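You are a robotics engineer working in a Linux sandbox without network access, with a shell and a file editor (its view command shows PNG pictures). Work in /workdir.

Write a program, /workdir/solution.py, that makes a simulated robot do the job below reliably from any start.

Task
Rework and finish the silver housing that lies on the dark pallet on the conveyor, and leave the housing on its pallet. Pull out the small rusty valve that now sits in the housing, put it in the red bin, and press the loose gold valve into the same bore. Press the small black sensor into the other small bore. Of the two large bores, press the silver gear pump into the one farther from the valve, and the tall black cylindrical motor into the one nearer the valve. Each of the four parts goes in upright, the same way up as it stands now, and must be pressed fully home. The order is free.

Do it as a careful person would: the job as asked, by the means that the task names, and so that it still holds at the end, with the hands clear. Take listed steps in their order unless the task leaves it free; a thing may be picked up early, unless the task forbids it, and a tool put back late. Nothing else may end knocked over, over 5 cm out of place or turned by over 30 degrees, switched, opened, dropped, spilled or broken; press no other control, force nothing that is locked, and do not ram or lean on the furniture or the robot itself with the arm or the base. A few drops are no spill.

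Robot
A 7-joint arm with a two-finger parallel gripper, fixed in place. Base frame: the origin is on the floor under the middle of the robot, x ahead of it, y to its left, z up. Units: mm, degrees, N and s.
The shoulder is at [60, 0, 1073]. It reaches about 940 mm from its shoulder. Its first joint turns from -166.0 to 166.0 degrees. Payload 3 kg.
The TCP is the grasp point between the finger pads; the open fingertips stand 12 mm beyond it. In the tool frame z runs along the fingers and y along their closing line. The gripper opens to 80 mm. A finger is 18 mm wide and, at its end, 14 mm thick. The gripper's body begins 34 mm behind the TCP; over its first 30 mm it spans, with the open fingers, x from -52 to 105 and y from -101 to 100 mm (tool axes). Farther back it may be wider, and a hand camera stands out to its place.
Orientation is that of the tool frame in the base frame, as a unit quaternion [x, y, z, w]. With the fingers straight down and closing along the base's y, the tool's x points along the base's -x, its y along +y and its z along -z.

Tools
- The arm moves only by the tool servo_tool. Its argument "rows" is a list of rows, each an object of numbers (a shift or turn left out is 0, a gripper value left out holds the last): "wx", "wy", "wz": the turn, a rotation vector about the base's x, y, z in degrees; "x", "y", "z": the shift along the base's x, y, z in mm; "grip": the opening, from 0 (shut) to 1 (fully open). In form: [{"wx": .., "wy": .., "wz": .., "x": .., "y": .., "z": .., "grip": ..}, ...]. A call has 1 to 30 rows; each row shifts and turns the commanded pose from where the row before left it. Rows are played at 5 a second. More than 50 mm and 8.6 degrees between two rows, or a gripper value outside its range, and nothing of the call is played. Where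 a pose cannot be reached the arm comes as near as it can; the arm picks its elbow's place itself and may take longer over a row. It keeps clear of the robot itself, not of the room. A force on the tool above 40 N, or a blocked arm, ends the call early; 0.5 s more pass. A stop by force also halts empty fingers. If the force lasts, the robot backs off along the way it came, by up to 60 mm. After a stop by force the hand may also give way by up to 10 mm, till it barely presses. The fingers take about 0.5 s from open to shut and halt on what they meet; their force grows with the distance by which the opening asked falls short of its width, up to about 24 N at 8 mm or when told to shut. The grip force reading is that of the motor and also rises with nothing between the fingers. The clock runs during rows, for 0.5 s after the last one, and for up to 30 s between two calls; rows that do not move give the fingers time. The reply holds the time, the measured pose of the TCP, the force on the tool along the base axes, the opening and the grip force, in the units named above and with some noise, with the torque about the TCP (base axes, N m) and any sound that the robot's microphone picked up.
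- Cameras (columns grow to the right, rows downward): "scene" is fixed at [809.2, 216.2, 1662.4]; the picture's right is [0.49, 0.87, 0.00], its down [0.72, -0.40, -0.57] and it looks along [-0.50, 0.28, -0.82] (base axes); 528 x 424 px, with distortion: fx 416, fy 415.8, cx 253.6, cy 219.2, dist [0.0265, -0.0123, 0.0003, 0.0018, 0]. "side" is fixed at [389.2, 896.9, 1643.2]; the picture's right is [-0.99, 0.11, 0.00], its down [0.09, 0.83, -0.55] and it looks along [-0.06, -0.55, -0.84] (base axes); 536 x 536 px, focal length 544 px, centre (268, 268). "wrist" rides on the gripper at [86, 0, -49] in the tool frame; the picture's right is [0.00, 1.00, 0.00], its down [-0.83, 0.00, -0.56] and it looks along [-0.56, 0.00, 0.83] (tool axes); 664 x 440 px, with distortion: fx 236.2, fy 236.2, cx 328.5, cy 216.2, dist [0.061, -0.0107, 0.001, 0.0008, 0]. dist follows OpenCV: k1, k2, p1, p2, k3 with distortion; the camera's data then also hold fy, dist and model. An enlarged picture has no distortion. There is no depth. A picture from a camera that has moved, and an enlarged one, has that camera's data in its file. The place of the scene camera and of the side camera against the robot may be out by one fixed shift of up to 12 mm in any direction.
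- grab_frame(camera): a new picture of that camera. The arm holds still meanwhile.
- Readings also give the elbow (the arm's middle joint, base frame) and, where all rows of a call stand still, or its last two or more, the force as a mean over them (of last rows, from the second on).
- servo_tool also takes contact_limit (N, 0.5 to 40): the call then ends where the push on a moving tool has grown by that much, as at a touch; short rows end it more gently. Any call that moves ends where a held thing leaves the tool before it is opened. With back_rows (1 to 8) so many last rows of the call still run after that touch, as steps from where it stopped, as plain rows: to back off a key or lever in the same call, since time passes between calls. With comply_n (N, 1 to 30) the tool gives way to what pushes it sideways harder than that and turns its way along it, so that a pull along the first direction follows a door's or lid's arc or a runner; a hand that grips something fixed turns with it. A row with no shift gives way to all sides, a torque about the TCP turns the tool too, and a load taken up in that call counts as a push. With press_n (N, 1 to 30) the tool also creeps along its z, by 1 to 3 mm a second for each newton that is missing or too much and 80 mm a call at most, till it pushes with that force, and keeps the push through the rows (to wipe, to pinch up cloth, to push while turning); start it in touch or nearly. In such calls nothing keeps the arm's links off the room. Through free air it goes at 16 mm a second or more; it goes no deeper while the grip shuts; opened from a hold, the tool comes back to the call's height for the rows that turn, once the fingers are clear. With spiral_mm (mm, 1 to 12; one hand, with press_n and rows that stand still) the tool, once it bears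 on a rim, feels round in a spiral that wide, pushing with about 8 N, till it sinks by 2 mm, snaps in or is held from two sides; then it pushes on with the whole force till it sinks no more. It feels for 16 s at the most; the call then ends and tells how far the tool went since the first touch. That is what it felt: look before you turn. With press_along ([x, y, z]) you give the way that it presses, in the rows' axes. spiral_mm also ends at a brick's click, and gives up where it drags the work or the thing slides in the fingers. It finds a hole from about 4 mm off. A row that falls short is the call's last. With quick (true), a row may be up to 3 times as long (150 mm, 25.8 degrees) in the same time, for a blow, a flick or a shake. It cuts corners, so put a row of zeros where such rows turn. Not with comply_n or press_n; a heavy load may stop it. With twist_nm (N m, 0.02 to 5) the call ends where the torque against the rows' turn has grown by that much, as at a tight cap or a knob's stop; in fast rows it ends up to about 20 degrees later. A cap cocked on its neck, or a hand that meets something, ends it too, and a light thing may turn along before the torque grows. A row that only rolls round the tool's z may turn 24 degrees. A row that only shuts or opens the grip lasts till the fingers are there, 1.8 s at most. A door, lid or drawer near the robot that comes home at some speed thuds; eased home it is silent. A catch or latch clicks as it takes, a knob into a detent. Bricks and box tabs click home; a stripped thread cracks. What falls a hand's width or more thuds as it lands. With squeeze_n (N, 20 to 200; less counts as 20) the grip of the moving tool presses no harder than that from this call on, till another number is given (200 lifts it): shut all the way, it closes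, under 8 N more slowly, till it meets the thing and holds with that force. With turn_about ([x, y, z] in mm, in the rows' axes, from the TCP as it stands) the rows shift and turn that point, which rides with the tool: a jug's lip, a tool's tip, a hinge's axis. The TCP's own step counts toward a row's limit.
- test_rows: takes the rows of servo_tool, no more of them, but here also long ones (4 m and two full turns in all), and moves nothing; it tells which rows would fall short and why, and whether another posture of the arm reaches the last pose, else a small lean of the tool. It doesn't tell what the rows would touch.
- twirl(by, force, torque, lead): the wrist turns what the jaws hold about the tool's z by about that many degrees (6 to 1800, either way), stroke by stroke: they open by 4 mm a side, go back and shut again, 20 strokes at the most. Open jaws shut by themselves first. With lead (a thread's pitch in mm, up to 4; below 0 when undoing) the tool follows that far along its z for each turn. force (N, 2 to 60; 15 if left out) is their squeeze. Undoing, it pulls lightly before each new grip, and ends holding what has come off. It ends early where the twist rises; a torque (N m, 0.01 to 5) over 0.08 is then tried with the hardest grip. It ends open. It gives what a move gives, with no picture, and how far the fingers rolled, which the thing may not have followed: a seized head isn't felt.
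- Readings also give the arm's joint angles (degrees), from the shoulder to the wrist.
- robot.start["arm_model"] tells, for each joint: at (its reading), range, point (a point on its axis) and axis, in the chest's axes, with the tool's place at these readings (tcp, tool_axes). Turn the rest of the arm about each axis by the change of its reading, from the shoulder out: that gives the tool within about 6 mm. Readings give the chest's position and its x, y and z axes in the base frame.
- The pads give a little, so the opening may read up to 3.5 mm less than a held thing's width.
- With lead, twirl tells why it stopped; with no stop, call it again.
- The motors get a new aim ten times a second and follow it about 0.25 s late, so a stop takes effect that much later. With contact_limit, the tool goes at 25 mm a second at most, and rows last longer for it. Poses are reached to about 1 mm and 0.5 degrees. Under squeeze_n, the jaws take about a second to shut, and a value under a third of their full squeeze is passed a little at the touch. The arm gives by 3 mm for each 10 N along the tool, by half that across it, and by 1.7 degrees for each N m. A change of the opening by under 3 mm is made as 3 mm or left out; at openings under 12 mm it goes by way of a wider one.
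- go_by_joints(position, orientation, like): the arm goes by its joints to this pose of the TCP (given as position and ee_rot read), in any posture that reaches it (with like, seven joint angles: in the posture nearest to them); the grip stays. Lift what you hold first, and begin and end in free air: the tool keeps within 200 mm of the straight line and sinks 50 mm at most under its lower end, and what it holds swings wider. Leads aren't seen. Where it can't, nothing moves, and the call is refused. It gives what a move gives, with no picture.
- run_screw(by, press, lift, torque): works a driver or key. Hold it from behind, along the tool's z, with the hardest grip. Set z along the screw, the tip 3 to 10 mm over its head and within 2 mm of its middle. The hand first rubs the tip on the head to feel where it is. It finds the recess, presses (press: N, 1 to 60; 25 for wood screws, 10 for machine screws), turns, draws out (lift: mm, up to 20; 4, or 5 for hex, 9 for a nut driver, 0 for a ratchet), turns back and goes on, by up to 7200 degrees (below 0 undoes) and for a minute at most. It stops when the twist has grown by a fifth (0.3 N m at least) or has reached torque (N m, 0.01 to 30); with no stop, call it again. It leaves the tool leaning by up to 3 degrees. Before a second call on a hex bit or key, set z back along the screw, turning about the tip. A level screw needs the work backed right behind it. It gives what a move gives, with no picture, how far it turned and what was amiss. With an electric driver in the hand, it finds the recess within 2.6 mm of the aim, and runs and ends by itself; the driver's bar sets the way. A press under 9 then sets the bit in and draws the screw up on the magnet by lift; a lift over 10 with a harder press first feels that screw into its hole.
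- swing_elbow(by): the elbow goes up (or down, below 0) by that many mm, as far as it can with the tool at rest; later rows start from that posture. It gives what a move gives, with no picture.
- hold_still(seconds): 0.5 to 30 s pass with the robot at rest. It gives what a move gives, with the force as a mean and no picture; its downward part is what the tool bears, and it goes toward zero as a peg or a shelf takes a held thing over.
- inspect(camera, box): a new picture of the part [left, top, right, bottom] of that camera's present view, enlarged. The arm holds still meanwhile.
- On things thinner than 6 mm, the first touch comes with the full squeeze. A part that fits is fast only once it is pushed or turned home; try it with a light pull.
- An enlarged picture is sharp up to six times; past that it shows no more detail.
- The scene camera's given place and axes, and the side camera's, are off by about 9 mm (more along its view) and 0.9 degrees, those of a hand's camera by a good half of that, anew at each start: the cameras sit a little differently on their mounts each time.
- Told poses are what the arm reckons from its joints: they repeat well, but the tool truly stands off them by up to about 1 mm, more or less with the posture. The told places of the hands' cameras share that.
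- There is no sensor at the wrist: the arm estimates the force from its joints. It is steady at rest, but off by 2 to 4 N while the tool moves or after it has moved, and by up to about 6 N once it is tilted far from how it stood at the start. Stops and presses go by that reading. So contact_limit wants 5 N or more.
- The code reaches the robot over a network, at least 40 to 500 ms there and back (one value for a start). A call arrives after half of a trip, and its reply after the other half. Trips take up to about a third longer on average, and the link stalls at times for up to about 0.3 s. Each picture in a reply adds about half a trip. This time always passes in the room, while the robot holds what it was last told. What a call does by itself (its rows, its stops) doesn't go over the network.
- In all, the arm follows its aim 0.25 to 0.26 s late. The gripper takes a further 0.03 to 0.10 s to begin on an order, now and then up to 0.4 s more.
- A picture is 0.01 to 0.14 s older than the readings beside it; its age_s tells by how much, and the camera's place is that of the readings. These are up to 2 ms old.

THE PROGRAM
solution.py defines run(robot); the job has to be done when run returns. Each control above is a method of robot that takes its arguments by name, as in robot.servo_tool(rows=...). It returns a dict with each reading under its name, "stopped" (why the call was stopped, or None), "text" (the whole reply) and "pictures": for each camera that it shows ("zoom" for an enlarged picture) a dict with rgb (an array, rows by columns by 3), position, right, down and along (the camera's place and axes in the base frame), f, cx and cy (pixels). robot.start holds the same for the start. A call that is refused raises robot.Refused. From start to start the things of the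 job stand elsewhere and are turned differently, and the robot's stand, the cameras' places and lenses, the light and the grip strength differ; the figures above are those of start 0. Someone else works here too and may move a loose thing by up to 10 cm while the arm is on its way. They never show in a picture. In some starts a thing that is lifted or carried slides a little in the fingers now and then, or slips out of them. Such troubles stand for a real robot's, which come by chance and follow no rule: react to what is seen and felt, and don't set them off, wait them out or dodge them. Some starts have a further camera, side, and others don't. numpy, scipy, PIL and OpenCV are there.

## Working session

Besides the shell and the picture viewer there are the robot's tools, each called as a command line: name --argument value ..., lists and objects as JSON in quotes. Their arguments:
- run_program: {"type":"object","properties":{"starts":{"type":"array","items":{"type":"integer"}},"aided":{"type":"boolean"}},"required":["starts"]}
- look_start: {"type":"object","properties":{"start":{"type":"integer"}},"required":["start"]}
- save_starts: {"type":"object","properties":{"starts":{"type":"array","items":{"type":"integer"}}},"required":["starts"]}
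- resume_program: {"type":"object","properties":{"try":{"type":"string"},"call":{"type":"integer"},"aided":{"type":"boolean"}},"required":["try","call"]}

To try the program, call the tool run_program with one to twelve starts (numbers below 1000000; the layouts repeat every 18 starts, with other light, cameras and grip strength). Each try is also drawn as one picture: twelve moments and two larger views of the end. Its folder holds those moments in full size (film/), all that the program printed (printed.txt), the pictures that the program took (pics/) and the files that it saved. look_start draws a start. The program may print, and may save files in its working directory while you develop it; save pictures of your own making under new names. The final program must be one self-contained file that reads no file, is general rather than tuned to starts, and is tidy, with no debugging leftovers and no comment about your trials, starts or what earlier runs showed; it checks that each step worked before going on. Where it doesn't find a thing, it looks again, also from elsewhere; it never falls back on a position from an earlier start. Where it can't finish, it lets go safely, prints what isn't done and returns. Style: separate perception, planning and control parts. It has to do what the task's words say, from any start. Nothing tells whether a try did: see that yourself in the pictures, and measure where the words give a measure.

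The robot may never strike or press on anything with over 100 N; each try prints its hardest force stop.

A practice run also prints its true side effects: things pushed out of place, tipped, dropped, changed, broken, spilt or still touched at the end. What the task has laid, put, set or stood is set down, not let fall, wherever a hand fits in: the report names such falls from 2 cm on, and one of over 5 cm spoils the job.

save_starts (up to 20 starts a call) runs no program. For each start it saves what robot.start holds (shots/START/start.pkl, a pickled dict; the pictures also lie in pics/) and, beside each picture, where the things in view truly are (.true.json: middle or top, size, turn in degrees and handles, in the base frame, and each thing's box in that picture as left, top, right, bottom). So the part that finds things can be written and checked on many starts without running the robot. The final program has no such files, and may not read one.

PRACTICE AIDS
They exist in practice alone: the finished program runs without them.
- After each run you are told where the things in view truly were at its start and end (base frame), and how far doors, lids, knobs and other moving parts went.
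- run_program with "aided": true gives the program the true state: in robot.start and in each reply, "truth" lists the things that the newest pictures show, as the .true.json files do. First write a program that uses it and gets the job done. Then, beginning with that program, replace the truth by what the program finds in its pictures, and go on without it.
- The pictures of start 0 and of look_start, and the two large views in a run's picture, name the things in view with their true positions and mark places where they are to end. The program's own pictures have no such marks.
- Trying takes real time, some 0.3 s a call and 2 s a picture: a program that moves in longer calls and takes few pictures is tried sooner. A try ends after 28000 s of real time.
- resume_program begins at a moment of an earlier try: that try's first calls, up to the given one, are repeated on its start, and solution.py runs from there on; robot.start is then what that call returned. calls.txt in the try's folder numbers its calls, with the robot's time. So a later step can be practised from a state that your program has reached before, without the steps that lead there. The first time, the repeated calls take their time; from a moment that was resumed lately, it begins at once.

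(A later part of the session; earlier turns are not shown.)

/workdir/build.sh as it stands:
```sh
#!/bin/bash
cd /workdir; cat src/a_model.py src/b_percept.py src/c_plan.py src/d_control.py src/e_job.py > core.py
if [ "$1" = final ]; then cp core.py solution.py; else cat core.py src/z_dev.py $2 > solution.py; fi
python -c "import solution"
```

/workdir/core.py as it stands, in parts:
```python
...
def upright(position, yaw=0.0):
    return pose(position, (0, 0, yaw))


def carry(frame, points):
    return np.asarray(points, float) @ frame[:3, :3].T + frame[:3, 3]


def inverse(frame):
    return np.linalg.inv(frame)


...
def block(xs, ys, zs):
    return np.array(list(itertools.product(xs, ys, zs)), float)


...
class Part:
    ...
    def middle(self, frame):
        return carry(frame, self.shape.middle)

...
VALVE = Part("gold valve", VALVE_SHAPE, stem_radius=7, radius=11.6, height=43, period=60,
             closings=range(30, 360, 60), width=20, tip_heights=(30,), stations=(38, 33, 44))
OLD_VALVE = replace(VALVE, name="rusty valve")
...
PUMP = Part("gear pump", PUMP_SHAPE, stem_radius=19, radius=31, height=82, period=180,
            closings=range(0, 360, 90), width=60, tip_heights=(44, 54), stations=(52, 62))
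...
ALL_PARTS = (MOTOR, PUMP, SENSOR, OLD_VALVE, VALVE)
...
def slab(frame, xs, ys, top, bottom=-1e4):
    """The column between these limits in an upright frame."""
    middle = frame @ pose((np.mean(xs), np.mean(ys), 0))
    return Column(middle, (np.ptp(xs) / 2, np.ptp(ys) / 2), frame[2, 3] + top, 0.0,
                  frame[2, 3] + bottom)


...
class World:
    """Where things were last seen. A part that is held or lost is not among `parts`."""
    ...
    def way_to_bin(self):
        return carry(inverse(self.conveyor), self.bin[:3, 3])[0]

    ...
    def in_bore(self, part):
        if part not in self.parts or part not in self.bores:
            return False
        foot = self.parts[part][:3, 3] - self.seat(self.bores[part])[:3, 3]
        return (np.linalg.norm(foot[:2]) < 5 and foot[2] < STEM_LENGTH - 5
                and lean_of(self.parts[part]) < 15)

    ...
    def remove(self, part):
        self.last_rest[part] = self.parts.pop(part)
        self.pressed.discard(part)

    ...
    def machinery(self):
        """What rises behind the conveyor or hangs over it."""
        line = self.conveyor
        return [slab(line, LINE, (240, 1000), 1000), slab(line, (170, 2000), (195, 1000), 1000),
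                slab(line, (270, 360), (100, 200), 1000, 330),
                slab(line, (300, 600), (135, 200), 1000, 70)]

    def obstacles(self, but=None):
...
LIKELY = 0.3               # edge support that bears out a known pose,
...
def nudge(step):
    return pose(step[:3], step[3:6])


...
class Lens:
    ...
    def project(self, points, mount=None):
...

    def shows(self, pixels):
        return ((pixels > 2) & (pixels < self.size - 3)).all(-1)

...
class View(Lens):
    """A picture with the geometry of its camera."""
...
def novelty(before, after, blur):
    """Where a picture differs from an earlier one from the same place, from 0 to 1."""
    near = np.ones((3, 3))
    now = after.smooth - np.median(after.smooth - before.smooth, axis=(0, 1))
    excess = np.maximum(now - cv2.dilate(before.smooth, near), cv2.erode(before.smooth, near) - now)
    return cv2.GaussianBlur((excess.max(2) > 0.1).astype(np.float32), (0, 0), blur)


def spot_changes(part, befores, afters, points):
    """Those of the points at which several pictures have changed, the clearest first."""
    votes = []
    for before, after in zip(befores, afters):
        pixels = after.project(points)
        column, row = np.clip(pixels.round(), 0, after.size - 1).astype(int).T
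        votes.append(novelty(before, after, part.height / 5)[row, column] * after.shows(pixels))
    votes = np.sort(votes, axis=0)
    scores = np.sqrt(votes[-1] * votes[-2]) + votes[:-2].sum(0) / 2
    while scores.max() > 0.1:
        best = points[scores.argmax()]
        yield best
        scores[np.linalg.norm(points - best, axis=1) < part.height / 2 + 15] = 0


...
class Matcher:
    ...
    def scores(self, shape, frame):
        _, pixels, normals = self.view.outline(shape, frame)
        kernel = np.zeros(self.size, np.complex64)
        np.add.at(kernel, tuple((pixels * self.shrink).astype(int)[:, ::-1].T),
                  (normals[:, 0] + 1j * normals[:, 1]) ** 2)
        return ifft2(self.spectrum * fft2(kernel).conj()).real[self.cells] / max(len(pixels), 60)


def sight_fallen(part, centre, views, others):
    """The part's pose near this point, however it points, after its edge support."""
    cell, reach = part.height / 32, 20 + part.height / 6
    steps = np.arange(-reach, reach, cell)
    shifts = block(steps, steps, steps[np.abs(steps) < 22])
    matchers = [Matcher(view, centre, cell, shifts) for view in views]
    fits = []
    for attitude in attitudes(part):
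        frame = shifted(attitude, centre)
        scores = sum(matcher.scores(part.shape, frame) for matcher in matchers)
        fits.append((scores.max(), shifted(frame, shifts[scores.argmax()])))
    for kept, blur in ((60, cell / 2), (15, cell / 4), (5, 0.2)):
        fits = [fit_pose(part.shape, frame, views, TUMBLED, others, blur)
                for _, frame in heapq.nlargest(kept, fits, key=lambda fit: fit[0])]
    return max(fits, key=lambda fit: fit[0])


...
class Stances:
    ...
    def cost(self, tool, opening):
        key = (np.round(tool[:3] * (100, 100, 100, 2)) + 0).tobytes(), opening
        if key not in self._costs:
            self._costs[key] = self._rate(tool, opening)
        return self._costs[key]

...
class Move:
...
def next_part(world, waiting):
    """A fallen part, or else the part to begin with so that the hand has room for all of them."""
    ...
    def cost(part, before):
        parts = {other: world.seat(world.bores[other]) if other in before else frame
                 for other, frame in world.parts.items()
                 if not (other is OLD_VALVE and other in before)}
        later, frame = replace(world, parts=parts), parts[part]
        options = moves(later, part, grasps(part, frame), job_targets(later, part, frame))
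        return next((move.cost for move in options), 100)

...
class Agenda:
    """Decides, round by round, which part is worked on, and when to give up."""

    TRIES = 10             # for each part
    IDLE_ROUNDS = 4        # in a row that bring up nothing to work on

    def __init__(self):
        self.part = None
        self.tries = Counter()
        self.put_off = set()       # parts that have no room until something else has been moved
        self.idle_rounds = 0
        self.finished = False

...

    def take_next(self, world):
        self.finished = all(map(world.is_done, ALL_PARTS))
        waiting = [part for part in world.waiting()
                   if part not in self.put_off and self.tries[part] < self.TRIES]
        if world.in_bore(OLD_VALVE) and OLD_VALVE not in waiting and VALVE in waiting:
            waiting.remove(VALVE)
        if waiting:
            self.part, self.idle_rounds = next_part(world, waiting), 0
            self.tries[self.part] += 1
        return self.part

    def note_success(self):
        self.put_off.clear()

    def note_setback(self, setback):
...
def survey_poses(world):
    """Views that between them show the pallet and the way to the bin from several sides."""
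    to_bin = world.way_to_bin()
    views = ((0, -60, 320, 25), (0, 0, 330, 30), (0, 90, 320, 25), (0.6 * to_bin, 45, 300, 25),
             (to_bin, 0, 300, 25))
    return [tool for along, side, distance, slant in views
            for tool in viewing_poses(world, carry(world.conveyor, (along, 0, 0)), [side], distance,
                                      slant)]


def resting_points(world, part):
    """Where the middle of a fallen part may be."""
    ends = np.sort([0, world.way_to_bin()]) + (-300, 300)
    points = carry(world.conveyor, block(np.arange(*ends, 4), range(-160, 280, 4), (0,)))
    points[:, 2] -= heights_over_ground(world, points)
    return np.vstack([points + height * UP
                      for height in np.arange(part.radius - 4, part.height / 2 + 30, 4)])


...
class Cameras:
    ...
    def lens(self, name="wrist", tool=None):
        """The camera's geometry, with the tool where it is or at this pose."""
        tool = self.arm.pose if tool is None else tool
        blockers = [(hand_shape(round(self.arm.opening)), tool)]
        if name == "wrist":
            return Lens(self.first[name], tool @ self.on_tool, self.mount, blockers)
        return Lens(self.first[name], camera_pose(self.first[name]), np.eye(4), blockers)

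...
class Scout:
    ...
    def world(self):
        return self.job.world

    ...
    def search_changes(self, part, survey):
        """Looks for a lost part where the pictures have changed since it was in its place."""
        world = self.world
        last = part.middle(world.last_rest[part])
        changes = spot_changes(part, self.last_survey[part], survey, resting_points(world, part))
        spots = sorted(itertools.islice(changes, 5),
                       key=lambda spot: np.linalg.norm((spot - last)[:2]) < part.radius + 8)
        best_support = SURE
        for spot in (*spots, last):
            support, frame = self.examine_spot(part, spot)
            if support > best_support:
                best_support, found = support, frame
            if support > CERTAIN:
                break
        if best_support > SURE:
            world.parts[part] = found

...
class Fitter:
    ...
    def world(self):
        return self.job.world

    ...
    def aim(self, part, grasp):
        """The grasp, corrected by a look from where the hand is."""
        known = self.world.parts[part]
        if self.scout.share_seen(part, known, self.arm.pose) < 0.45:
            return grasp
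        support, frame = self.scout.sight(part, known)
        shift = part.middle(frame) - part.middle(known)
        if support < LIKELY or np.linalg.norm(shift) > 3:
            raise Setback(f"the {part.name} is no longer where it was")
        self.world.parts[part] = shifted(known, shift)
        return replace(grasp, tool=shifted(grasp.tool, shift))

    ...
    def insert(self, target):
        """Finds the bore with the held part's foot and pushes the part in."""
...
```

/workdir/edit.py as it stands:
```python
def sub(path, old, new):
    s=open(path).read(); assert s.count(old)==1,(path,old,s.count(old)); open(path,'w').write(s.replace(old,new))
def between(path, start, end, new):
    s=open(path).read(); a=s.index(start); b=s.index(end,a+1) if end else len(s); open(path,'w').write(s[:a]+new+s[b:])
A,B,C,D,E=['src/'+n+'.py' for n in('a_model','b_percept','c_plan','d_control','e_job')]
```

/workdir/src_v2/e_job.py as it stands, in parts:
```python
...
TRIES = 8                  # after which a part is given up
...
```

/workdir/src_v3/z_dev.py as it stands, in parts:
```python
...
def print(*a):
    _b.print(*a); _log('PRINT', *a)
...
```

```bash
cd /workdir; cat > /tmp/v.py <<'EOF'
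import cv2, numpy as np, json, glob, sys
sys.path.insert(0,'/workdir')
from core import *
d='runs/024_start205/pics/'
line=upright((325.7,536.8,876.4),-44.5)
mount=nudge(np.array([8.3,-3.3,-2.7,.41,0,-.59]))
def load(n):
    j=json.load(open(d+n+'.json')); j['rgb']=cv2.imread(d+n+'.png')[...,::-1].copy(); return View(j,mount)
names=[f.split('/')[-1][:-5] for f in sorted(glob.glob(d+'*_wrist.json'))]
print(names[:60])
A=[load(f'{i}_wrist') for i in (348,351,353,355,357)]
r=least_squares(lambda p: np.r_[A[2].project(carry(line,p))-(412,343),A[3].project(carry(line,p))-(629,313)],[-300,-200,0]); print('button',r.x.round(),r.fun.round())
B=[]
for a in A:
    c=[n for n in names if int(n[:3])<330 and np.linalg.norm(np.array(json.load(open(d+n+'.json'))['position'])-a.told[:3,3])<3]; B.append(load(c[-1])); print(c)
w=World(line); w.bin=line@upright((348,-8,-66),82)
P=resting_points(w,PUMP)
for s in itertools.islice(spot_changes(PUMP,B,A,P),5): print(carry(inverse(line),s).round())
print('truth',carry(inverse(line),(167,767,839)))
for z in (-39,-20,0):
    Q=P[np.abs(P[:,2]-876.4-z)<2.1]; Q=Q[np.linalg.norm(Q[:,:2]-(167,767),axis=1)<90]
    votes=[]
    for b,a in zip(B,A):
        px=a.project(Q); c,r=np.clip(px.round(),0,a.size-1).astype(int).T; votes.append(novelty(b,a,PUMP.height/5)[r,c]*a.shows(px))
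    v=np.sort(votes,0); sc=np.sqrt(v[-1]*v[-2])+v[:-2].sum(0)/2; i=sc.argmax(); print(z,carry(inverse(line),Q[i]).round(),sc[i].round(2),np.array(votes)[:,i].round(2))
EOF
OMP_NUM_THREADS=1 python /tmp/v.py; head -30 t9.py; cat ev.sh; ls -la *.pkl
```

```text
['000_wrist', '003_wrist', '029_wrist', '033_wrist', '035_wrist', '047_wrist', '050_wrist', '052_wrist', '055_wrist', '058_wrist', '105_wrist', '108_wrist', '111_wrist', '114_wrist', '117_wrist', '165_wrist', '168_wrist', '170_wrist', '172_wrist', '174_wrist', '201_wrist', '204_wrist', '221_wrist', '225_wrist', '227_wrist', '229_wrist', '231_wrist', '297_wrist', '299_wrist', '301_wrist', '303_wrist', '305_wrist', '331_wrist', '334_wrist', '348_wrist', '351_wrist', '353_wrist', '355_wrist', '357_wrist', '392_wrist', '394_wrist', '412_wrist', '414_wrist', '416_wrist', '418_wrist', '420_wrist', '466_wrist', '468_wrist', '470_wrist', '523_wrist', '525_wrist', '541_wrist', '543_wrist', '545_wrist', '547_wrist', '549_wrist', '590_wrist', '592_wrist', '594_wrist', '617_wrist']
button [-503. -230.  -66.] [-2. -2.  1.  1.]
['047_wrist', '105_wrist', '165_wrist', '221_wrist', '297_wrist']
['050_wrist', '108_wrist', '168_wrist', '225_wrist', '299_wrist']
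['052_wrist', '111_wrist', '170_wrist', '227_wrist', '301_wrist']
['055_wrist', '114_wrist', '172_wrist', '229_wrist', '303_wrist']
['058_wrist', '117_wrist', '174_wrist', '231_wrist', '305_wrist']
[-80. -96.  27.]
[-228.   44.  -19.]
[-124.  -88.  -39.]
[-40. -96.  67.]
[-280.   36.  -39.]
truth [-274.54215892   52.95595315  -37.4       ]
-39 [-232.   48.  -39.] 1.14 [0.81 0.68 0.53 0.26 0.  ]
-20 [-228.   44.  -19.] 1.18 [0.84 0.71 0.54 0.28 0.  ]
0 [-220.   36.    1.] 1.15 [0.83 0.7  0.51 0.28 0.  ]
from core import *
import pickle,json,time,sys
NAMES={OLD_VALVE:'rusty valve with a torn seal',VALVE:'non-return valve',SENSOR:'clutch sensor',PUMP:'gear pump',MOTOR:'pump motor'}
def world_of(st):
    d=pickle.load(open(f'shots/{st}/start.pkl','rb')); seen={}
    for c in d['pictures']:
        for t in json.load(open(f'shots/{st}/pics/000_{c}.true.json'))['things']: seen[t['name']]=t
    H=np.array(seen['motor bore of housing four four one six']['top'])-[37.5,-12,22]
    w=World(upright(H,-45)); w.assign_bores(SMALL_BORES[0])
    for p,n in NAMES.items():
        t=seen[n]; w.parts[p]=upright([*t['centre'][:2],t['foot_top_z'][0]],t['yaw'])
    t=seen['red reject bin']; w.bin=upright([*t['centre'][:2],810],t['yaw']+90)
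    return w,d
def tl(w,f):
    s=tool_state(f); return '[%.0f %.0f %.0f az%.0f t%.0f]'%(*carry(inverse(w.conveyor),s[:3]),*s[3:5])
if __name__=='__main__':
  for st in map(int,sys.argv[1:]):
    w,d=world_of(st); waiting=[OLD_VALVE,*NEW_PARTS]; print('\n==',st,len(calibration_poses(w)),len(survey_poses(w)),end='')
    while waiting:
        t=time.time(); p=next_part(w,waiting); t1=time.time()-t; m=next(moves(w,p,grasps(p,w.parts[p]),job_targets(w,p,w.parts[p])),None)
        print('  ',p.name,m and '%.1f t%.0f/%.0f'%(m.cost,tool_state(m.grasp.tool)[4],tool_state(m.release)[4]),end='')
        waiting.remove(p); w.parts[p]=m.target.frame
export OMP_NUM_THREADS=1; (python t18.py 0 "$@" > p.txt &  python t18.py 1 "$@" > s.txt; wait); cat p.txt s.txt | sort -n > m.txt
for n in "rusty valve" "gold valve" sensor "gear pump" motor; do echo "$n: $(grep -c "$n" m.txt) cases, $(grep "$n" m.txt | grep -c FAIL) fail, $(grep "$n" m.txt | grep -c lyi) relaid, $(grep "$n" m.txt | grep -c sta) stood"; done
-rw-r--r-- 1 agent agent  1780 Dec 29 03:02 fallen0.pkl
-rw-r--r-- 1 agent agent  1597 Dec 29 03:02 fallen1.pkl
-rw-r--r-- 1 agent agent 56664 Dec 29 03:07 synth.pkl
```

```bash
cd /workdir; cat > /tmp/x.py <<'EOF'
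from edit import *
sub(A, '''                slab(line, (300, 600), (135, 200), 1000, 70)]
''', '''                slab(line, (300, 600), (135, 200), 1000, 70),
                slab(line, (-2000, -250), (175, 1000), 1000),
                slab(line, (-520, -315), (80, 200), 1000, 145)]
''')
sub(C, '''    views = ((0, -60, 320, 25), (0, 0, 330, 30), (0, 90, 320, 25), (0.6 * to_bin, 45, 300, 25),
             (to_bin, 0, 300, 25))
''', '''    views = ((-250 * np.sign(to_bin), 0, 300, 25), (0, -60, 320, 25), (0, 0, 330, 30),
             (0, 90, 320, 25), (0.6 * to_bin, 45, 300, 25), (to_bin, 0, 300, 25))
''')
sub(C, '"""Views that between them show the pallet and the way to the bin from several sides."""',
       '"""Views that between them show the pallet and the line either side of it, up to the bin."""')
sub(C, "(-300, 300)\n    points = carry(world.conveyor, block(np.arange(*ends, 4)", "(-450, 300)\n    points = carry(world.conveyor, block(np.arange(*ends, 4)") if False else None
sub(C, '''    ends = np.sort([0, world.way_to_bin()]) + (-300, 300)
''', '''    to_bin = world.way_to_bin()
    ends = min(to_bin - 300, -450), max(to_bin + 300, 450)
''')
sub(B, '''        scores[np.linalg.norm(points - best, axis=1) < part.height / 2 + 15] = 0
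''', '''        scores[np.linalg.norm(points - best, axis=1) < search_reach(part) + 5] = 0
''')
sub(B, '''def spot_changes(''', '''def search_reach(part):
    """How far from a spot a fallen part is looked for."""
    return 20 + part.height / 6


def spot_changes(''')
sub(B, "cell, reach = part.height / 32, 20 + part.height / 6", "cell, reach = part.height / 32, search_reach(part)")
sub(E, '''        spots = sorted(itertools.islice(changes, 5),
''', '''        spots = sorted(itertools.islice(changes, 2 + 4 * self.searches[part]),
''')
sub(E, '''        shift = part.middle(frame) - part.middle(known)
        if support < LIKELY''', '''        shift = self.job.cameras.lens().telling_part(part.middle(known), part.middle(frame))
        if support < LIKELY''')
sub(B, '''    def shows(self, pixels):''', '''    def telling_part(self, start, end):
        """The level shift between two points, without what only changes their distance."""
        line = (start - self.eye) / np.linalg.norm(start - self.eye)
        return (end - start - (end - start) @ line * line) * (1, 1, 0)

    def shows(self, pixels):''')
between(C, "    def take_next(self, world):", "    def note_success", '''    def take_next(self, world):
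        self.finished = all(map(world.is_done, ALL_PARTS))
        for most_tries in self.TRIES:
            waiting = [part for part in world.waiting()
                       if part not in self.put_off and self.tries[part] < most_tries]
            if world.in_bore(OLD_VALVE) and OLD_VALVE not in waiting and VALVE in waiting:
                waiting.remove(VALVE)
            if waiting:
                self.part, self.idle_rounds = next_part(world, waiting), 0
                self.tries[self.part] += 1
                break
        return self.part

''')
sub(C, "    TRIES = 10             # for each part\n", "    TRIES = (4, 10)        # for each part: before the others go first, and in all\n")
EOF
PYTHONPATH=. python /tmp/x.py; sed -i 's/telling_part/visible_shift/' src/*.py; ./build.sh dev; python lint.py; awk 'length>100' core.py; OMP_NUM_THREADS=1 python t9.py $(seq 0 17)
```

```text
once: ['run']
outline unused {'eye'}
undefined: set()

== 0 7 6   rusty valve 0.7 t-0/-0   gold valve 0.2 t-0/-0   sensor 2.5 t-30/-30   gear pump 0.0 t-0/-0   motor 0.0 t-0/-0
== 1 6 6   rusty valve 0.8 t-0/-0   gold valve 0.2 t-0/-0   sensor 0.4 t-0/-0   gear pump 0.1 t-0/-0   motor 1.3 t-20/-20
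== 2 7 6   rusty valve 0.7 t-0/-0   gold valve 0.2 t-0/-0   sensor 1.3 t-10/-10   gear pump 0.0 t-0/-0   motor 0.0 t-0/-0
== 3 7 6   rusty valve 0.8 t-0/-0   gold valve 0.2 t-0/-0   sensor 6.1 t-40/-40   gear pump 0.1 t-0/-0   motor 0.0 t-0/-0
== 4 7 6   rusty valve 0.8 t-0/-0   gold valve 0.2 t-0/-0   sensor 8.0 t-30/-30   gear pump 0.0 t-0/-0   motor 0.0 t-0/-0
== 5 7 6   rusty valve 0.8 t-0/-0   gold valve 0.2 t-0/-0   sensor 3.3 t-30/-30   gear pump 0.0 t-0/-0   motor 0.0 t-0/-0
== 6 7 6   rusty valve 0.9 t-0/-0   gold valve 0.2 t-0/-0   sensor 0.5 t-0/-0   gear pump 0.0 t-0/-0   motor 0.0 t-0/-0
== 7 7 6   rusty valve 1.5 t-10/-10   gold valve 0.2 t-0/-0   sensor 1.1 t-10/-10   gear pump 0.0 t-0/-0   motor 0.0 t-0/-0
== 8 7 6   rusty valve 3.7 t-0/-0   gold valve 0.2 t-0/-0   sensor 6.1 t-30/-30   gear pump 0.1 t-0/-0   motor 0.0 t-0/-0
== 9 7 6   rusty valve 0.7 t-0/-0   gold valve 0.2 t-0/-0   sensor 1.1 t10/10   gear pump 0.0 t-0/-0   motor 0.0 t-0/-0
== 10 7 6   rusty valve 0.7 t-0/-0   gold valve 0.2 t-0/-0   sensor 0.1 t-0/-0   gear pump 0.0 t-0/-0   motor 0.0 t-0/-0
== 11 6 6   rusty valve 0.9 t-0/-0   gold valve 0.2 t-0/-0   sensor 0.4 t-0/-0   gear pump 0.1 t-0/-0   motor 0.6 t-10/-10
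== 12 7 6   rusty valve 1.5 t-10/-10   gold valve 0.2 t-0/-0   sensor 1.9 t-20/-20   gear pump 0.0 t-0/-0   motor 0.0 t-0/-0
== 13 6 6   rusty valve 0.5 t-0/-0   gold valve 0.2 t-0/-0   sensor 2.5 t-30/-30   gear pump 0.0 t-0/-0   motor 1.3 t-20/-20
== 14 7 6   rusty valve 1.4 t-0/-0   gold valve 0.5 t-0/-0   sensor 0.6 t-0/-0   gear pump 0.1 t-0/-0   motor 0.6 t-10/-10
== 15 6 6   rusty valve 2.2 t-10/-10   gold valve 0.2 t-0/-0   sensor 0.0 t-0/-0   gear pump 0.0 t-0/-0   motor 1.3 t-20/-20
== 16 7 6   rusty valve 1.3 t-10/-10   gold valve 0.2 t-0/-0   sensor 1.9 t-20/-20   gear pump 0.1 t-0/-0   motor 0.0 t-0/-0
== 17 6 6   rusty valve 0.7 t-0/-0   gold valve 0.2 t-0/-0   sensor 2.4 t-30/-30   gear pump 0.1 t-0/-0   motor 0.6 t-10/-10
```

```bash
cd /workdir; grep "  housing\|sensor" runs/021_start113/log.txt | cut -c1-150 | sed -n 1,22p; cat > /tmp/s.py <<'EOF'
import re,glob,numpy as np
rows=[]
for f in sorted(glob.glob('runs/02[0124]_*/log.txt')):
    L=open(f).read().split('\n'); last=None; tilt=0; hold=None
    for i,l in enumerate(L):
        m=re.search(r'move cost.*\[.* t(\S+) r\S+\] cpu',l)
        if m: tilt=float(m[1])
        m=re.search(r'housing True \[(.*)\]',l)
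        if m:
            p=np.array(m[1].split(),float)
            if last is not None and 'held' in L[i-1]:
                n=0
                for k in L[i+1:]:
                    if 'touch' in k or 'PRINT' in k: break
                    n+='feel True' in k
                rows.append((round(tilt/10)*10,np.linalg.norm(p-last),n-1,f))
            last=p
for t in sorted({r[0] for r in rows}):
    R=[r for r in rows if r[0]==t]; print(t,len(R),np.round(np.percentile([r[1] for r in R],[50,90,100]),2),'tries',np.bincount([max(r[2],0) for r in R]))
EOF
python /tmp/s.py
```

```text
  56.5   sight_part sensor 0.61 (10.1 94.6 0.0|y0 l0.0) moved 2.1 err [-0.2 -0.4  2. ] tilt 0 #4 cpu0.5
 143.7   housing True [325.81 537.08 876.47] -44.53
 143.7   sight_part sensor 0.69 (10.1 94.2 0.0|y-0 l0.0) moved 0.8 err [-0.9 -0.9  1. ] tilt 0 #16 cpu0.5
 187.7   housing True [326.14 537.77 876.47] -44.67
 215.9   housing True [325.72 537.51 876.47] -44.59
 215.9   sight_part sensor 0.71 (10.0 94.0 0.0|y-0 l0.0) moved 0.3 err [-1.1 -0.6  1. ] tilt 0 #26 cpu0.5
 238.4 NEXT sensor cpu0.1
 244.7   sight_part sensor 0.71 (9.9 95.1 0.0|y0 l0.0) moved 1.1 err [-0.4  0.2  1. ] tilt 0 #28 cpu0.5
 248.5   sight_part sensor 0.60 (8.2 94.6 0.0|y0 l0.0) moved 1.8 err [-2.   1.1  1. ] tilt 0 #29 cpu0.5
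 254.8   held 12 sensor 0.60 (7.9 94.7 34.7|y-0 l0.5) foot change [0. 0. 0.] err [-1.1  1.6  0.7] tilt 0 #30 cpu0.2
 259.2   held 12 sensor 0.54 (0.3 -36.2 69.8|y0 l0.2) foot change [0. 0. 0.] err [-1.6  2.6 -0.2] tilt 1 #31 cpu0.2
 260.4   held 12 sensor 0.54 (0.2 -36.4 65.3|y-0 l0.1) foot change [0. 0. 0.] err [-1.7  2.5  0.3] tilt 1 #32 cpu0.2
 260.4   housing True [325.38 536.82 876.47] -44.09
 266.9   held 12 sensor 0.59 (0.3 -36.1 50.0|y-0 l0.3) foot change [0. 0. 0.] err [-1.6  2.7 -0. ] tilt 0 #33 cpu0.2
 272.5   held 12 sensor 0.57 (2.0 -34.6 49.9|y-0 l0.3) foot change [0. 0. 0.] err [-1.4  2.6 -0.1] tilt 0 #34 cpu0.2
 275.8   held 12 sensor 0.55 (-1.0 -36.8 49.9|y-1 l0.2) foot change [0. 0. 0.] err [-0.9  2.1  0.9] tilt 0 #35 cpu0.2
 281.4   held 12 sensor 0.56 (-0.3 -34.2 49.9|y-0 l0.4) foot change [0. 0. 0.] err [-1.8  2.6  0.9] tilt 1 #36 cpu0.2
 287.6   held 12 sensor 0.52 (0.6 -37.0 49.8|y-1 l0.4) foot change [0. 0. 0.] err [-1.1  2.  -0.2] tilt 1 #37 cpu0.2
 295.9   held 12 sensor 0.51 (-1.6 -35.4 22.0|y-1 l0.2) foot change [0. 0. 0.] err [-1.5  2.4 -0. ] tilt 0 #38 cpu0.2
 311.3 touch sensor rise 0.0
 318.4   housing True [325.68 537.46 876.47] -44.56
 318.4   sight_part sensor 0.73 (1.8 -36.5 22.0|y1 l0.0) moved 1.3 err [0.4 0.2 1. ] tilt 0 #42 cpu0.4
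-40 3 [1.24 1.41 1.46] tries [0 3]
-30 7 [0.81 1.44 1.78] tries [0 6 0 0 0 0 1]
-20 10 [0.86 1.42 1.82] tries [ 0 10]
-10 9 [0.73 1.02 1.04] tries [0 9]
0 93 [0.64 1.   1.65] tries [ 0 92  1]
10 1 [0.73 0.73 0.73] tries [0 1]
60 1 [0.71 0.71 0.71] tries [0 0 0 0 0 0 0 1]
```

run_program --starts '[201,113,219,237,220,216,224,221,229,233]' --aided true

```text
start 201: the program ran to its end; ended at 1313 s after 702 calls; force stops 0; side effects: none; picture: runs/025_start201/film.png
truly, at the start (base frame, mm): rusty valve with a torn seal middle [236.0, 508.0, 919.0], turned -45.0 degrees; red reject bin middle [459.0, 385.0, 849.0], turned 43.0 degrees; non-return valve middle [343.0, 583.0, 897.0], turned -45.0 degrees; valve bore of housing four four one six top [236.0, 508.0, 898.0], turned -45.0 degrees; clutch sensor middle [272.0, 656.0, 902.0], turned 125.0 degrees; sensor bore of housing four four one six top [194.0, 547.0, 898.0], turned -45.0 degrees; gear pump middle [95.0, 562.0, 917.0], turned -45.0 degrees; pump bore of housing four four one six top [191.0, 608.0, 898.0], turned -45.0 degrees; pump motor middle [231.0, 698.0, 939.0], turned -45.0 degrees; motor bore of housing four four one six top [257.0, 561.0, 898.0], turned -45.0 degrees; valve-fitted housing middle [219.0, 573.0, 901.0], turned -45.0 degrees; workpiece pallet middle [219.0, 573.0, 874.0], turned -45.0 degrees
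truly, at the end (base frame, mm): rusty valve with a torn seal middle [444.0, 402.0, 823.0], turned 125.0 degrees; red reject bin middle [459.0, 386.0, 849.0], turned 43.0 degrees; non-return valve middle [238.0, 507.0, 919.0], turned -45.0 degrees; valve bore of housing four four one six top [237.0, 507.0, 898.0], turned -45.0 degrees; clutch sensor middle [195.0, 547.0, 924.0], turned 126.0 degrees; sensor bore of housing four four one six top [195.0, 546.0, 898.0], turned -45.0 degrees; gear pump middle [192.0, 607.0, 939.0], turned -30.0 degrees; pump bore of housing four four one six top [191.0, 607.0, 898.0], turned -45.0 degrees; pump motor middle [259.0, 562.0, 961.0], turned -45.0 degrees; motor bore of housing four four one six top [257.0, 560.0, 898.0], turned -45.0 degrees; valve-fitted housing middle [220.0, 572.0, 901.0], turned -45.0 degrees; workpiece pallet middle [219.0, 573.0, 874.0], turned -45.0 degrees; parts crate middle [779.0, 497.0, 1127.0], turned -45.0 degrees
Setback: a move was stopped: stopped in row 15: the held thing left the tool; the commanded pose is now the measured one
Setback: the fingers have not closed on the rusty valve as planned
Setback: the fingers have not closed on the rusty valve as planned
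Setback: no grasp has room and is within reach
Setback: no grasp has room and is within reach
Not done: rusty valve

start 113: the program ran to its end; ended at 472 s after 313 calls; force stops 1, the hardest at 40 N; side effects: none; picture: runs/025_start113/film.png
truly, at the start (base frame, mm): rusty valve with a torn seal middle [342.0, 472.0, 919.0], turned -45.0 degrees; red reject bin middle [676.0, 192.0, 849.0], turned 46.0 degrees; non-return valve middle [449.0, 548.0, 897.0], turned -45.0 degrees; valve bore of housing four four one six top [342.0, 472.0, 898.0], turned -45.0 degrees; clutch sensor middle [400.0, 598.0, 902.0], turned -45.0 degrees; sensor bore of housing four four one six top [300.0, 512.0, 898.0], turned -45.0 degrees; gear pump middle [202.0, 527.0, 917.0], turned -45.0 degrees; pump bore of housing four four one six top [297.0, 573.0, 898.0], turned -45.0 degrees; pump motor middle [354.0, 653.0, 939.0], turned -130.0 degrees; motor bore of housing four four one six top [363.0, 525.0, 898.0], turned -45.0 degrees; hanging air screwdriver four middle [639.0, 407.0, 1352.0], slid to -0.0 (shut 0.0, open 200.0); valve-fitted housing middle [325.0, 537.0, 901.0], turned -45.0 degrees; workpiece pallet middle [325.0, 537.0, 874.0], turned -45.0 degrees
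truly, at the end (base frame, mm): rusty valve with a torn seal middle [703.0, 167.0, 835.0], turned -75.0 degrees; red reject bin middle [676.0, 192.0, 849.0], turned 46.0 degrees; non-return valve middle [343.0, 472.0, 919.0], turned -44.0 degrees; valve bore of housing four four one six top [342.0, 472.0, 898.0], turned -45.0 degrees; clutch sensor middle [300.0, 512.0, 924.0], turned -45.0 degrees; sensor bore of housing four four one six top [300.0, 512.0, 898.0], turned -45.0 degrees; gear pump middle [298.0, 572.0, 939.0], turned -45.0 degrees; pump bore of housing four four one six top [297.0, 573.0, 898.0], turned -45.0 degrees; pump motor middle [365.0, 524.0, 961.0], turned -130.0 degrees; motor bore of housing four four one six top [363.0, 526.0, 898.0], turned -45.0 degrees; hanging air screwdriver four middle [639.0, 407.0, 1352.0], slid to -0.0 (shut 0.0, open 200.0); parts crate middle [886.0, 461.0, 1127.0], turned -45.0 degrees
truly, parts that move: hanging air screwdriver four slides from 0 (shut) to 200 (open) mm: -0 at the start, -0 to -0 on the way, -0 at the end
The housing is finished.

start 219: the program ran to its end; ended at 561 s after 307 calls; force stops 0; side effects: none; picture: runs/025_start219/film.png
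truly, at the start (base frame, mm): rusty valve with a torn seal middle [236.0, 508.0, 919.0], turned -45.0 degrees; red reject bin middle [459.0, 385.0, 849.0], turned 43.0 degrees; non-return valve middle [343.0, 583.0, 897.0], turned -45.0 degrees; valve bore of housing four four one six top [236.0, 508.0, 898.0], turned -45.0 degrees; clutch sensor middle [272.0, 656.0, 902.0], turned 125.0 degrees; sensor bore of housing four four one six top [194.0, 547.0, 898.0], turned -45.0 degrees; gear pump middle [95.0, 562.0, 917.0], turned -45.0 degrees; pump bore of housing four four one six top [191.0, 608.0, 898.0], turned -45.0 degrees; pump motor middle [231.0, 698.0, 939.0], turned -45.0 degrees; motor bore of housing four four one six top [257.0, 561.0, 898.0], turned -45.0 degrees; hanging air screwdriver four middle [533.0, 443.0, 1352.0], slid to -0.0 (shut 0.0, open 200.0)
truly, at the end (base frame, mm): rusty valve with a torn seal middle [482.0, 359.0, 835.0], turned -15.0 degrees; red reject bin middle [459.0, 385.0, 849.0], turned 43.0 degrees; non-return valve middle [236.0, 507.0, 919.0], turned -45.0 degrees; valve bore of housing four four one six top [236.0, 508.0, 898.0], turned -45.0 degrees; clutch sensor middle [194.0, 548.0, 924.0], turned 125.0 degrees; sensor bore of housing four four one six top [194.0, 547.0, 898.0], turned -45.0 degrees; gear pump middle [190.0, 609.0, 939.0], turned -30.0 degrees; pump bore of housing four four one six top [191.0, 608.0, 898.0], turned -45.0 degrees; pump motor middle [259.0, 564.0, 961.0], turned -45.0 degrees; motor bore of housing four four one six top [257.0, 561.0, 898.0], turned -45.0 degrees; hanging air screwdriver four middle [533.0, 443.0, 1352.0], slid to -0.0 (shut 0.0, open 200.0); raw casting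 middle [738.0, 455.0, 1018.0], turned -45.0 degrees; valve-fitted housing middle [219.0, 573.0, 901.0], turned -45.0 degrees; workpiece pallet middle [219.0, 573.0, 874.0], turned -45.0 degrees; parts crate middle [779.0, 497.0, 1127.0], turned -45.0 degrees; raw casting middle [807.0, 524.0, 1070.0], turned -45.0 degrees
truly, parts that move: hanging air screwdriver four slides from 0 (shut) to 200 (open) mm: -0 at the start, -0 to -0 on the way, -0 at the end
The housing is finished.

start 237: the program ran to its end; ended at 602 s after 327 calls; force stops 0; side effects: none; picture: runs/025_start237/film.png
truly, at the start (base frame, mm): rusty valve with a torn seal middle [236.0, 508.0, 919.0], turned -45.0 degrees; red reject bin middle [459.0, 385.0, 849.0], turned 43.0 degrees; non-return valve middle [343.0, 583.0, 897.0], turned -45.0 degrees; valve bore of housing four four one six top [236.0, 508.0, 898.0], turned -45.0 degrees; clutch sensor middle [272.0, 656.0, 902.0], turned 125.0 degrees; sensor bore of housing four four one six top [194.0, 547.0, 898.0], turned -45.0 degrees; gear pump middle [95.0, 562.0, 917.0], turned -45.0 degrees; pump bore of housing four four one six top [191.0, 608.0, 898.0], turned -45.0 degrees; pump motor middle [231.0, 698.0, 939.0], turned -45.0 degrees; motor bore of housing four four one six top [257.0, 561.0, 898.0], turned -45.0 degrees; valve-fitted housing middle [219.0, 573.0, 901.0], turned -45.0 degrees; workpiece pallet middle [219.0, 573.0, 874.0], turned -45.0 degrees; hanging air screwdriver four middle [533.0, 443.0, 1352.0], slid to -0.0 (shut 0.0, open 200.0)
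truly, at the end (base frame, mm): rusty valve with a torn seal middle [483.0, 359.0, 835.0], turned -15.0 degrees; red reject bin middle [459.0, 385.0, 849.0], turned 43.0 degrees; non-return valve middle [236.0, 508.0, 919.0], turned -45.0 degrees; valve bore of housing four four one six top [236.0, 508.0, 898.0], turned -45.0 degrees; clutch sensor middle [193.0, 546.0, 924.0], turned 126.0 degrees; sensor bore of housing four four one six top [194.0, 547.0, 898.0], turned -45.0 degrees; gear pump middle [191.0, 609.0, 939.0], turned -30.0 degrees; pump bore of housing four four one six top [191.0, 608.0, 898.0], turned -45.0 degrees; pump motor middle [258.0, 563.0, 961.0], turned -45.0 degrees; motor bore of housing four four one six top [257.0, 561.0, 898.0], turned -45.0 degrees; hanging air screwdriver four middle [533.0, 443.0, 1352.0], slid to -0.0 (shut 0.0, open 200.0); valve-fitted housing middle [219.0, 573.0, 901.0], turned -45.0 degrees; workpiece pallet middle [219.0, 573.0, 874.0], turned -45.0 degrees; parts crate middle [779.0, 497.0, 1127.0], turned -45.0 degrees
truly, parts that move: hanging air screwdriver four slides from 0 (shut) to 200 (open) mm: -0 at the start, -0 to -0 on the way, -0 at the end
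The housing is finished.

start 220: the program ran to its end; ended at 482 s after 313 calls; force stops 0; side effects: none; picture: runs/025_start220/film.png
truly, at the start (base frame, mm): rusty valve with a torn seal middle [307.0, 366.0, 919.0], turned -45.0 degrees; red reject bin middle [580.0, 149.0, 849.0], turned -139.0 degrees; non-return valve middle [413.0, 442.0, 897.0], turned -45.0 degrees; valve bore of housing four four one six top [307.0, 366.0, 898.0], turned -45.0 degrees; clutch sensor middle [357.0, 516.0, 902.0], turned 99.0 degrees; sensor bore of housing four four one six top [264.0, 406.0, 898.0], turned -45.0 degrees; gear pump middle [166.0, 421.0, 917.0], turned -45.0 degrees; pump bore of housing four four one six top [261.0, 467.0, 898.0], turned -45.0 degrees; pump motor middle [302.0, 557.0, 939.0], turned -45.0 degrees; motor bore of housing four four one six top [327.0, 419.0, 898.0], turned -45.0 degrees; valve-fitted housing middle [290.0, 431.0, 901.0], turned -45.0 degrees; workpiece pallet middle [290.0, 431.0, 874.0], turned -45.0 degrees; grease cartridge middle [261.0, 827.0, 965.0], turned -45.0 degrees
truly, at the end (base frame, mm): rusty valve with a torn seal middle [558.0, 176.0, 835.0], turned -16.0 degrees; red reject bin middle [580.0, 149.0, 849.0], turned -139.0 degrees; non-return valve middle [308.0, 366.0, 919.0], turned -46.0 degrees; valve bore of housing four four one six top [307.0, 367.0, 898.0], turned -45.0 degrees; clutch sensor middle [265.0, 405.0, 924.0], turned 102.0 degrees; sensor bore of housing four four one six top [264.0, 406.0, 898.0], turned -45.0 degrees; gear pump middle [262.0, 468.0, 939.0], turned -30.0 degrees; pump bore of housing four four one six top [261.0, 467.0, 898.0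], turned -45.0 degrees; pump motor middle [328.0, 421.0, 961.0], turned -45.0 degrees; motor bore of housing four four one six top [327.0, 420.0, 898.0], turned -45.0 degrees; hanging air screwdriver four middle [604.0, 301.0, 1352.0], slid to -0.0 (shut 0.0, open 200.0); raw casting middle [809.0, 314.0, 1018.0], turned -45.0 degrees; parts crate middle [850.0, 356.0, 1127.0], turned -45.0 degrees
truly, parts that move: hanging air screwdriver four slides from 0 (shut) to 200 (open) mm: -0 at the start, -0 to -0 on the way, -0 at the end
The housing is finished.

start 216: the program ran to its end; ended at 734 s after 394 calls; force stops 0; side effects: none; picture: runs/025_start216/film.png
truly, at the start (base frame, mm): rusty valve with a torn seal middle [378.0, 508.0, 919.0], turned -45.0 degrees; red reject bin middle [580.0, 379.0, 849.0], turned -148.0 degrees; non-return valve middle [484.0, 583.0, 897.0], turned -45.0 degrees; valve bore of housing four four one six top [378.0, 508.0, 898.0], turned -45.0 degrees; clutch sensor middle [418.0, 641.0, 902.0], turned 67.0 degrees; sensor bore of housing four four one six top [335.0, 547.0, 898.0], turned -45.0 degrees; gear pump middle [237.0, 562.0, 917.0], turned -45.0 degrees; pump bore of housing four four one six top [332.0, 608.0, 898.0], turned -45.0 degrees; pump motor middle [373.0, 698.0, 939.0], turned -45.0 degrees; motor bore of housing four four one six top [398.0, 561.0, 898.0], turned -45.0 degrees; valve-fitted housing middle [361.0, 573.0, 901.0], turned -45.0 degrees; workpiece pallet middle [361.0, 573.0, 874.0], turned -45.0 degrees; hanging air screwdriver four middle [675.0, 443.0, 1352.0], slid to -0.0 (shut 0.0, open 200.0)
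truly, at the end (base frame, mm): rusty valve with a torn seal middle [561.0, 409.0, 835.0], turned -30.0 degrees; red reject bin middle [580.0, 379.0, 849.0], turned -148.0 degrees; non-return valve middle [379.0, 509.0, 919.0], turned -44.0 degrees; valve bore of housing four four one six top [378.0, 508.0, 898.0], turned -45.0 degrees; clutch sensor middle [335.0, 547.0, 924.0], turned 67.0 degrees; sensor bore of housing four four one six top [335.0, 547.0, 898.0], turned -45.0 degrees; gear pump middle [333.0, 608.0, 939.0], turned -30.0 degrees; pump bore of housing four four one six top [332.0, 608.0, 898.0], turned -45.0 degrees; pump motor middle [400.0, 562.0, 961.0], turned -47.0 degrees; motor bore of housing four four one six top [398.0, 561.0, 898.0], turned -45.0 degrees; hanging air screwdriver four middle [675.0, 443.0, 1352.0], slid to -0.0 (shut 0.0, open 200.0); valve-fitted housing middle [361.0, 573.0, 901.0], turned -45.0 degrees; workpiece pallet middle [361.0, 573.0, 874.0], turned -45.0 degrees; parts crate middle [921.0, 497.0, 1127.0], turned -45.0 degrees
truly, parts that move: hanging air screwdriver four slides from 0 (shut) to 200 (open) mm: -0 at the start, -0 to -0 on the way, -0 at the end
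Setback: a move was stopped: stopped in row 5: the held thing left the tool; the commanded pose is now the measured one
Setback: a move was stopped: stopped in row 7: the held thing left the tool; the commanded pose is now the measured one
The housing is finished.

start 224: the program ran to its end; ended at 614 s after 324 calls; force stops 0; side effects: none; picture: runs/025_start224/film.png
truly, at the start (base frame, mm): rusty valve with a torn seal middle [236.0, 508.0, 919.0], turned -45.0 degrees; red reject bin middle [458.0, 330.0, 849.0], turned 134.0 degrees; non-return valve middle [343.0, 583.0, 897.0], turned -45.0 degrees; valve bore of housing four four one six top [236.0, 508.0, 898.0], turned -45.0 degrees; clutch sensor middle [283.0, 662.0, 902.0], turned 160.0 degrees; sensor bore of housing four four one six top [194.0, 547.0, 898.0], turned -45.0 degrees; gear pump middle [95.0, 562.0, 917.0], turned -45.0 degrees; pump bore of housing four four one six top [191.0, 608.0, 898.0], turned -45.0 degrees; pump motor middle [231.0, 698.0, 939.0], turned -45.0 degrees; motor bore of housing four four one six top [256.0, 561.0, 898.0], turned -45.0 degrees; valve-fitted housing middle [219.0, 573.0, 901.0], turned -45.0 degrees; workpiece pallet middle [219.0, 573.0, 874.0], turned -45.0 degrees; hanging air screwdriver four middle [533.0, 443.0, 1352.0], slid to -0.0 (shut 0.0, open 200.0)
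truly, at the end (base frame, mm): rusty valve with a torn seal middle [477.0, 346.0, 835.0], turned -45.0 degrees; red reject bin middle [458.0, 330.0, 849.0], turned 134.0 degrees; non-return valve middle [236.0, 509.0, 919.0], turned -44.0 degrees; valve bore of housing four four one six top [236.0, 508.0, 898.0], turned -45.0 degrees; clutch sensor middle [192.0, 548.0, 924.0], turned 159.0 degrees; sensor bore of housing four four one six top [194.0, 548.0, 898.0], turned -45.0 degrees; gear pump middle [192.0, 609.0, 939.0], turned -30.0 degrees; pump bore of housing four four one six top [191.0, 608.0, 898.0], turned -45.0 degrees; pump motor middle [259.0, 563.0, 961.0], turned -45.0 degrees; motor bore of housing four four one six top [256.0, 561.0, 898.0], turned -45.0 degrees; hanging air screwdriver four middle [533.0, 443.0, 1352.0], slid to -0.0 (shut 0.0, open 200.0); raw casting middle [738.0, 456.0, 1018.0], turned -45.0 degrees; parts crate middle [779.0, 497.0, 1127.0], turned -45.0 degrees; valve-fitted housing middle [219.0, 573.0, 901.0], turned -45.0 degrees; workpiece pallet middle [219.0, 573.0, 874.0], turned -45.0 degrees
truly, parts that move: hanging air screwdriver four slides from 0 (shut) to 200 (open) mm: -0 at the start, -0 to -0 on the way, -0 at the end
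The housing is finished.

start 221: the program ran to its end; ended at 554 s after 324 calls; force stops 0; side effects: none; picture: runs/025_start221/film.png
truly, at the start (base frame, mm): rusty valve with a torn seal middle [342.0, 472.0, 919.0], turned -45.0 degrees; red reject bin middle [676.0, 193.0, 849.0], turned 46.0 degrees; non-return valve middle [449.0, 548.0, 897.0], turned -45.0 degrees; valve bore of housing four four one six top [342.0, 472.0, 898.0], turned -45.0 degrees; clutch sensor middle [399.0, 598.0, 902.0], turned -45.0 degrees; sensor bore of housing four four one six top [300.0, 512.0, 898.0], turned -45.0 degrees; gear pump middle [201.0, 527.0, 917.0], turned -45.0 degrees; pump bore of housing four four one six top [297.0, 573.0, 898.0], turned -45.0 degrees; pump motor middle [354.0, 653.0, 939.0], turned -130.0 degrees; motor bore of housing four four one six top [363.0, 526.0, 898.0], turned -45.0 degrees; valve-fitted housing middle [325.0, 538.0, 901.0], turned -45.0 degrees; hanging air screwdriver four middle [639.0, 408.0, 1352.0], slid to -0.0 (shut 0.0, open 200.0); workpiece pallet middle [325.0, 538.0, 874.0], turned -45.0 degrees
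truly, at the end (base frame, mm): rusty valve with a torn seal middle [701.0, 167.0, 835.0], turned -75.0 degrees; red reject bin middle [676.0, 193.0, 849.0], turned 46.0 degrees; non-return valve middle [342.0, 473.0, 919.0], turned -45.0 degrees; valve bore of housing four four one six top [342.0, 473.0, 898.0], turned -45.0 degrees; clutch sensor middle [299.0, 511.0, 924.0], turned -44.0 degrees; sensor bore of housing four four one six top [300.0, 512.0, 898.0], turned -45.0 degrees; gear pump middle [297.0, 574.0, 939.0], turned -45.0 degrees; pump bore of housing four four one six top [297.0, 573.0, 898.0], turned -45.0 degrees; pump motor middle [365.0, 525.0, 961.0], turned -130.0 degrees; motor bore of housing four four one six top [363.0, 526.0, 898.0], turned -45.0 degrees; hanging air screwdriver four middle [639.0, 408.0, 1352.0], slid to -0.0 (shut 0.0, open 200.0); parts crate middle [885.0, 462.0, 1127.0], turned -45.0 degrees
truly, parts that move: hanging air screwdriver four slides from 0 (shut) to 200 (open) mm: -0 at the start, -0 to -0 on the way, -0 at the end
The housing is finished.

start 229: the program ran to its end; ended at 487 s after 315 calls; force stops 0; side effects: none; picture: runs/025_start229/film.png
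truly, at the start (base frame, mm): rusty valve with a torn seal middle [377.0, 579.0, 919.0], turned -45.0 degrees; red reject bin middle [590.0, 413.0, 849.0], turned 16.0 degrees; non-return valve middle [484.0, 654.0, 897.0], turned -45.0 degrees; valve bore of housing four four one six top [377.0, 579.0, 898.0], turned -45.0 degrees; clutch sensor middle [437.0, 724.0, 902.0], turned -47.0 degrees; sensor bore of housing four four one six top [335.0, 618.0, 898.0], turned -45.0 degrees; gear pump middle [237.0, 633.0, 917.0], turned -45.0 degrees; pump bore of housing four four one six top [332.0, 679.0, 898.0], turned -45.0 degrees; pump motor middle [372.0, 769.0, 939.0], turned -45.0 degrees; motor bore of housing four four one six top [398.0, 632.0, 898.0], turned -45.0 degrees
truly, at the end (base frame, mm): rusty valve with a torn seal middle [601.0, 380.0, 835.0], turned -45.0 degrees; red reject bin middle [590.0, 413.0, 849.0], turned 16.0 degrees; non-return valve middle [378.0, 579.0, 919.0], turned -44.0 degrees; valve bore of housing four four one six top [377.0, 579.0, 898.0], turned -45.0 degrees; clutch sensor middle [335.0, 619.0, 924.0], turned -46.0 degrees; sensor bore of housing four four one six top [335.0, 618.0, 898.0], turned -45.0 degrees; gear pump middle [333.0, 680.0, 939.0], turned -30.0 degrees; pump bore of housing four four one six top [332.0, 679.0, 898.0], turned -45.0 degrees; pump motor middle [400.0, 633.0, 961.0], turned -44.0 degrees; motor bore of housing four four one six top [398.0, 632.0, 898.0], turned -45.0 degrees; hanging air screwdriver four middle [674.0, 514.0, 1352.0], slid to -0.0 (shut 0.0, open 200.0); raw casting middle [879.0, 526.0, 1018.0], turned -45.0 degrees; valve-fitted housing middle [360.0, 644.0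, 901.0], turned -45.0 degrees; workpiece pallet middle [360.0, 644.0, 874.0], turned -45.0 degrees; parts crate middle [921.0, 568.0, 1127.0], turned -45.0 degrees; raw casting middle [948.0, 595.0, 1070.0], turned -45.0 degrees
truly, parts that move: hanging air screwdriver four slides from 0 (shut) to 200 (open) mm: -0 at the start, -0 to -0 on the way, -0 at the end
The housing is finished.

start 233: the program ran to its end; ended at 431 s after 311 calls; force stops 0; side effects: none; picture: runs/025_start233/film.png
truly, at the start (base frame, mm): rusty valve with a torn seal middle [448.0, 508.0, 919.0], turned -45.0 degrees; red reject bin middle [622.0, 397.0, 849.0], turned -119.0 degrees; non-return valve middle [555.0, 583.0, 897.0], turned -45.0 degrees; valve bore of housing four four one six top [448.0, 508.0, 898.0], turned -45.0 degrees; clutch sensor middle [488.0, 649.0, 902.0], turned -59.0 degrees; sensor bore of housing four four one six top [406.0, 547.0, 898.0], turned -45.0 degrees; gear pump middle [308.0, 562.0, 917.0], turned -45.0 degrees; pump bore of housing four four one six top [403.0, 608.0, 898.0], turned -45.0 degrees; pump motor middle [443.0, 698.0, 939.0], turned -45.0 degrees; motor bore of housing four four one six top [469.0, 561.0, 898.0], turned -45.0 degrees
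truly, at the end (base frame, mm): rusty valve with a torn seal middle [592.0, 414.0, 835.0], turned -60.0 degrees; red reject bin middle [622.0, 397.0, 849.0], turned -119.0 degrees; non-return valve middle [448.0, 509.0, 919.0], turned -46.0 degrees; valve bore of housing four four one six top [448.0, 508.0, 898.0], turned -45.0 degrees; clutch sensor middle [407.0, 546.0, 924.0], turned -56.0 degrees; sensor bore of housing four four one six top [406.0, 547.0, 898.0], turned -45.0 degrees; gear pump middle [403.0, 610.0, 939.0], turned -29.0 degrees; pump bore of housing four four one six top [403.0, 608.0, 898.0], turned -45.0 degrees; pump motor middle [470.0, 563.0, 961.0], turned -45.0 degrees; motor bore of housing four four one six top [469.0, 561.0, 898.0], turned -45.0 degrees; hanging air screwdriver four middle [745.0, 443.0, 1352.0], slid to -0.0 (shut 0.0, open 200.0); valve-fitted housing middle [431.0, 573.0, 901.0], turned -45.0 degrees; workpiece pallet middle [431.0, 573.0, 874.0], turned -45.0 degrees; raw casting middle [950.0, 455.0, 1018.0], turned -45.0 degrees; parts crate middle [992.0, 497.0, 1127.0], turned -45.0 degrees
truly, parts that move: hanging air screwdriver four slides from 0 (shut) to 200 (open) mm: -0 at the start, -0 to -0 on the way, -0 at the end
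The housing is finished.
```

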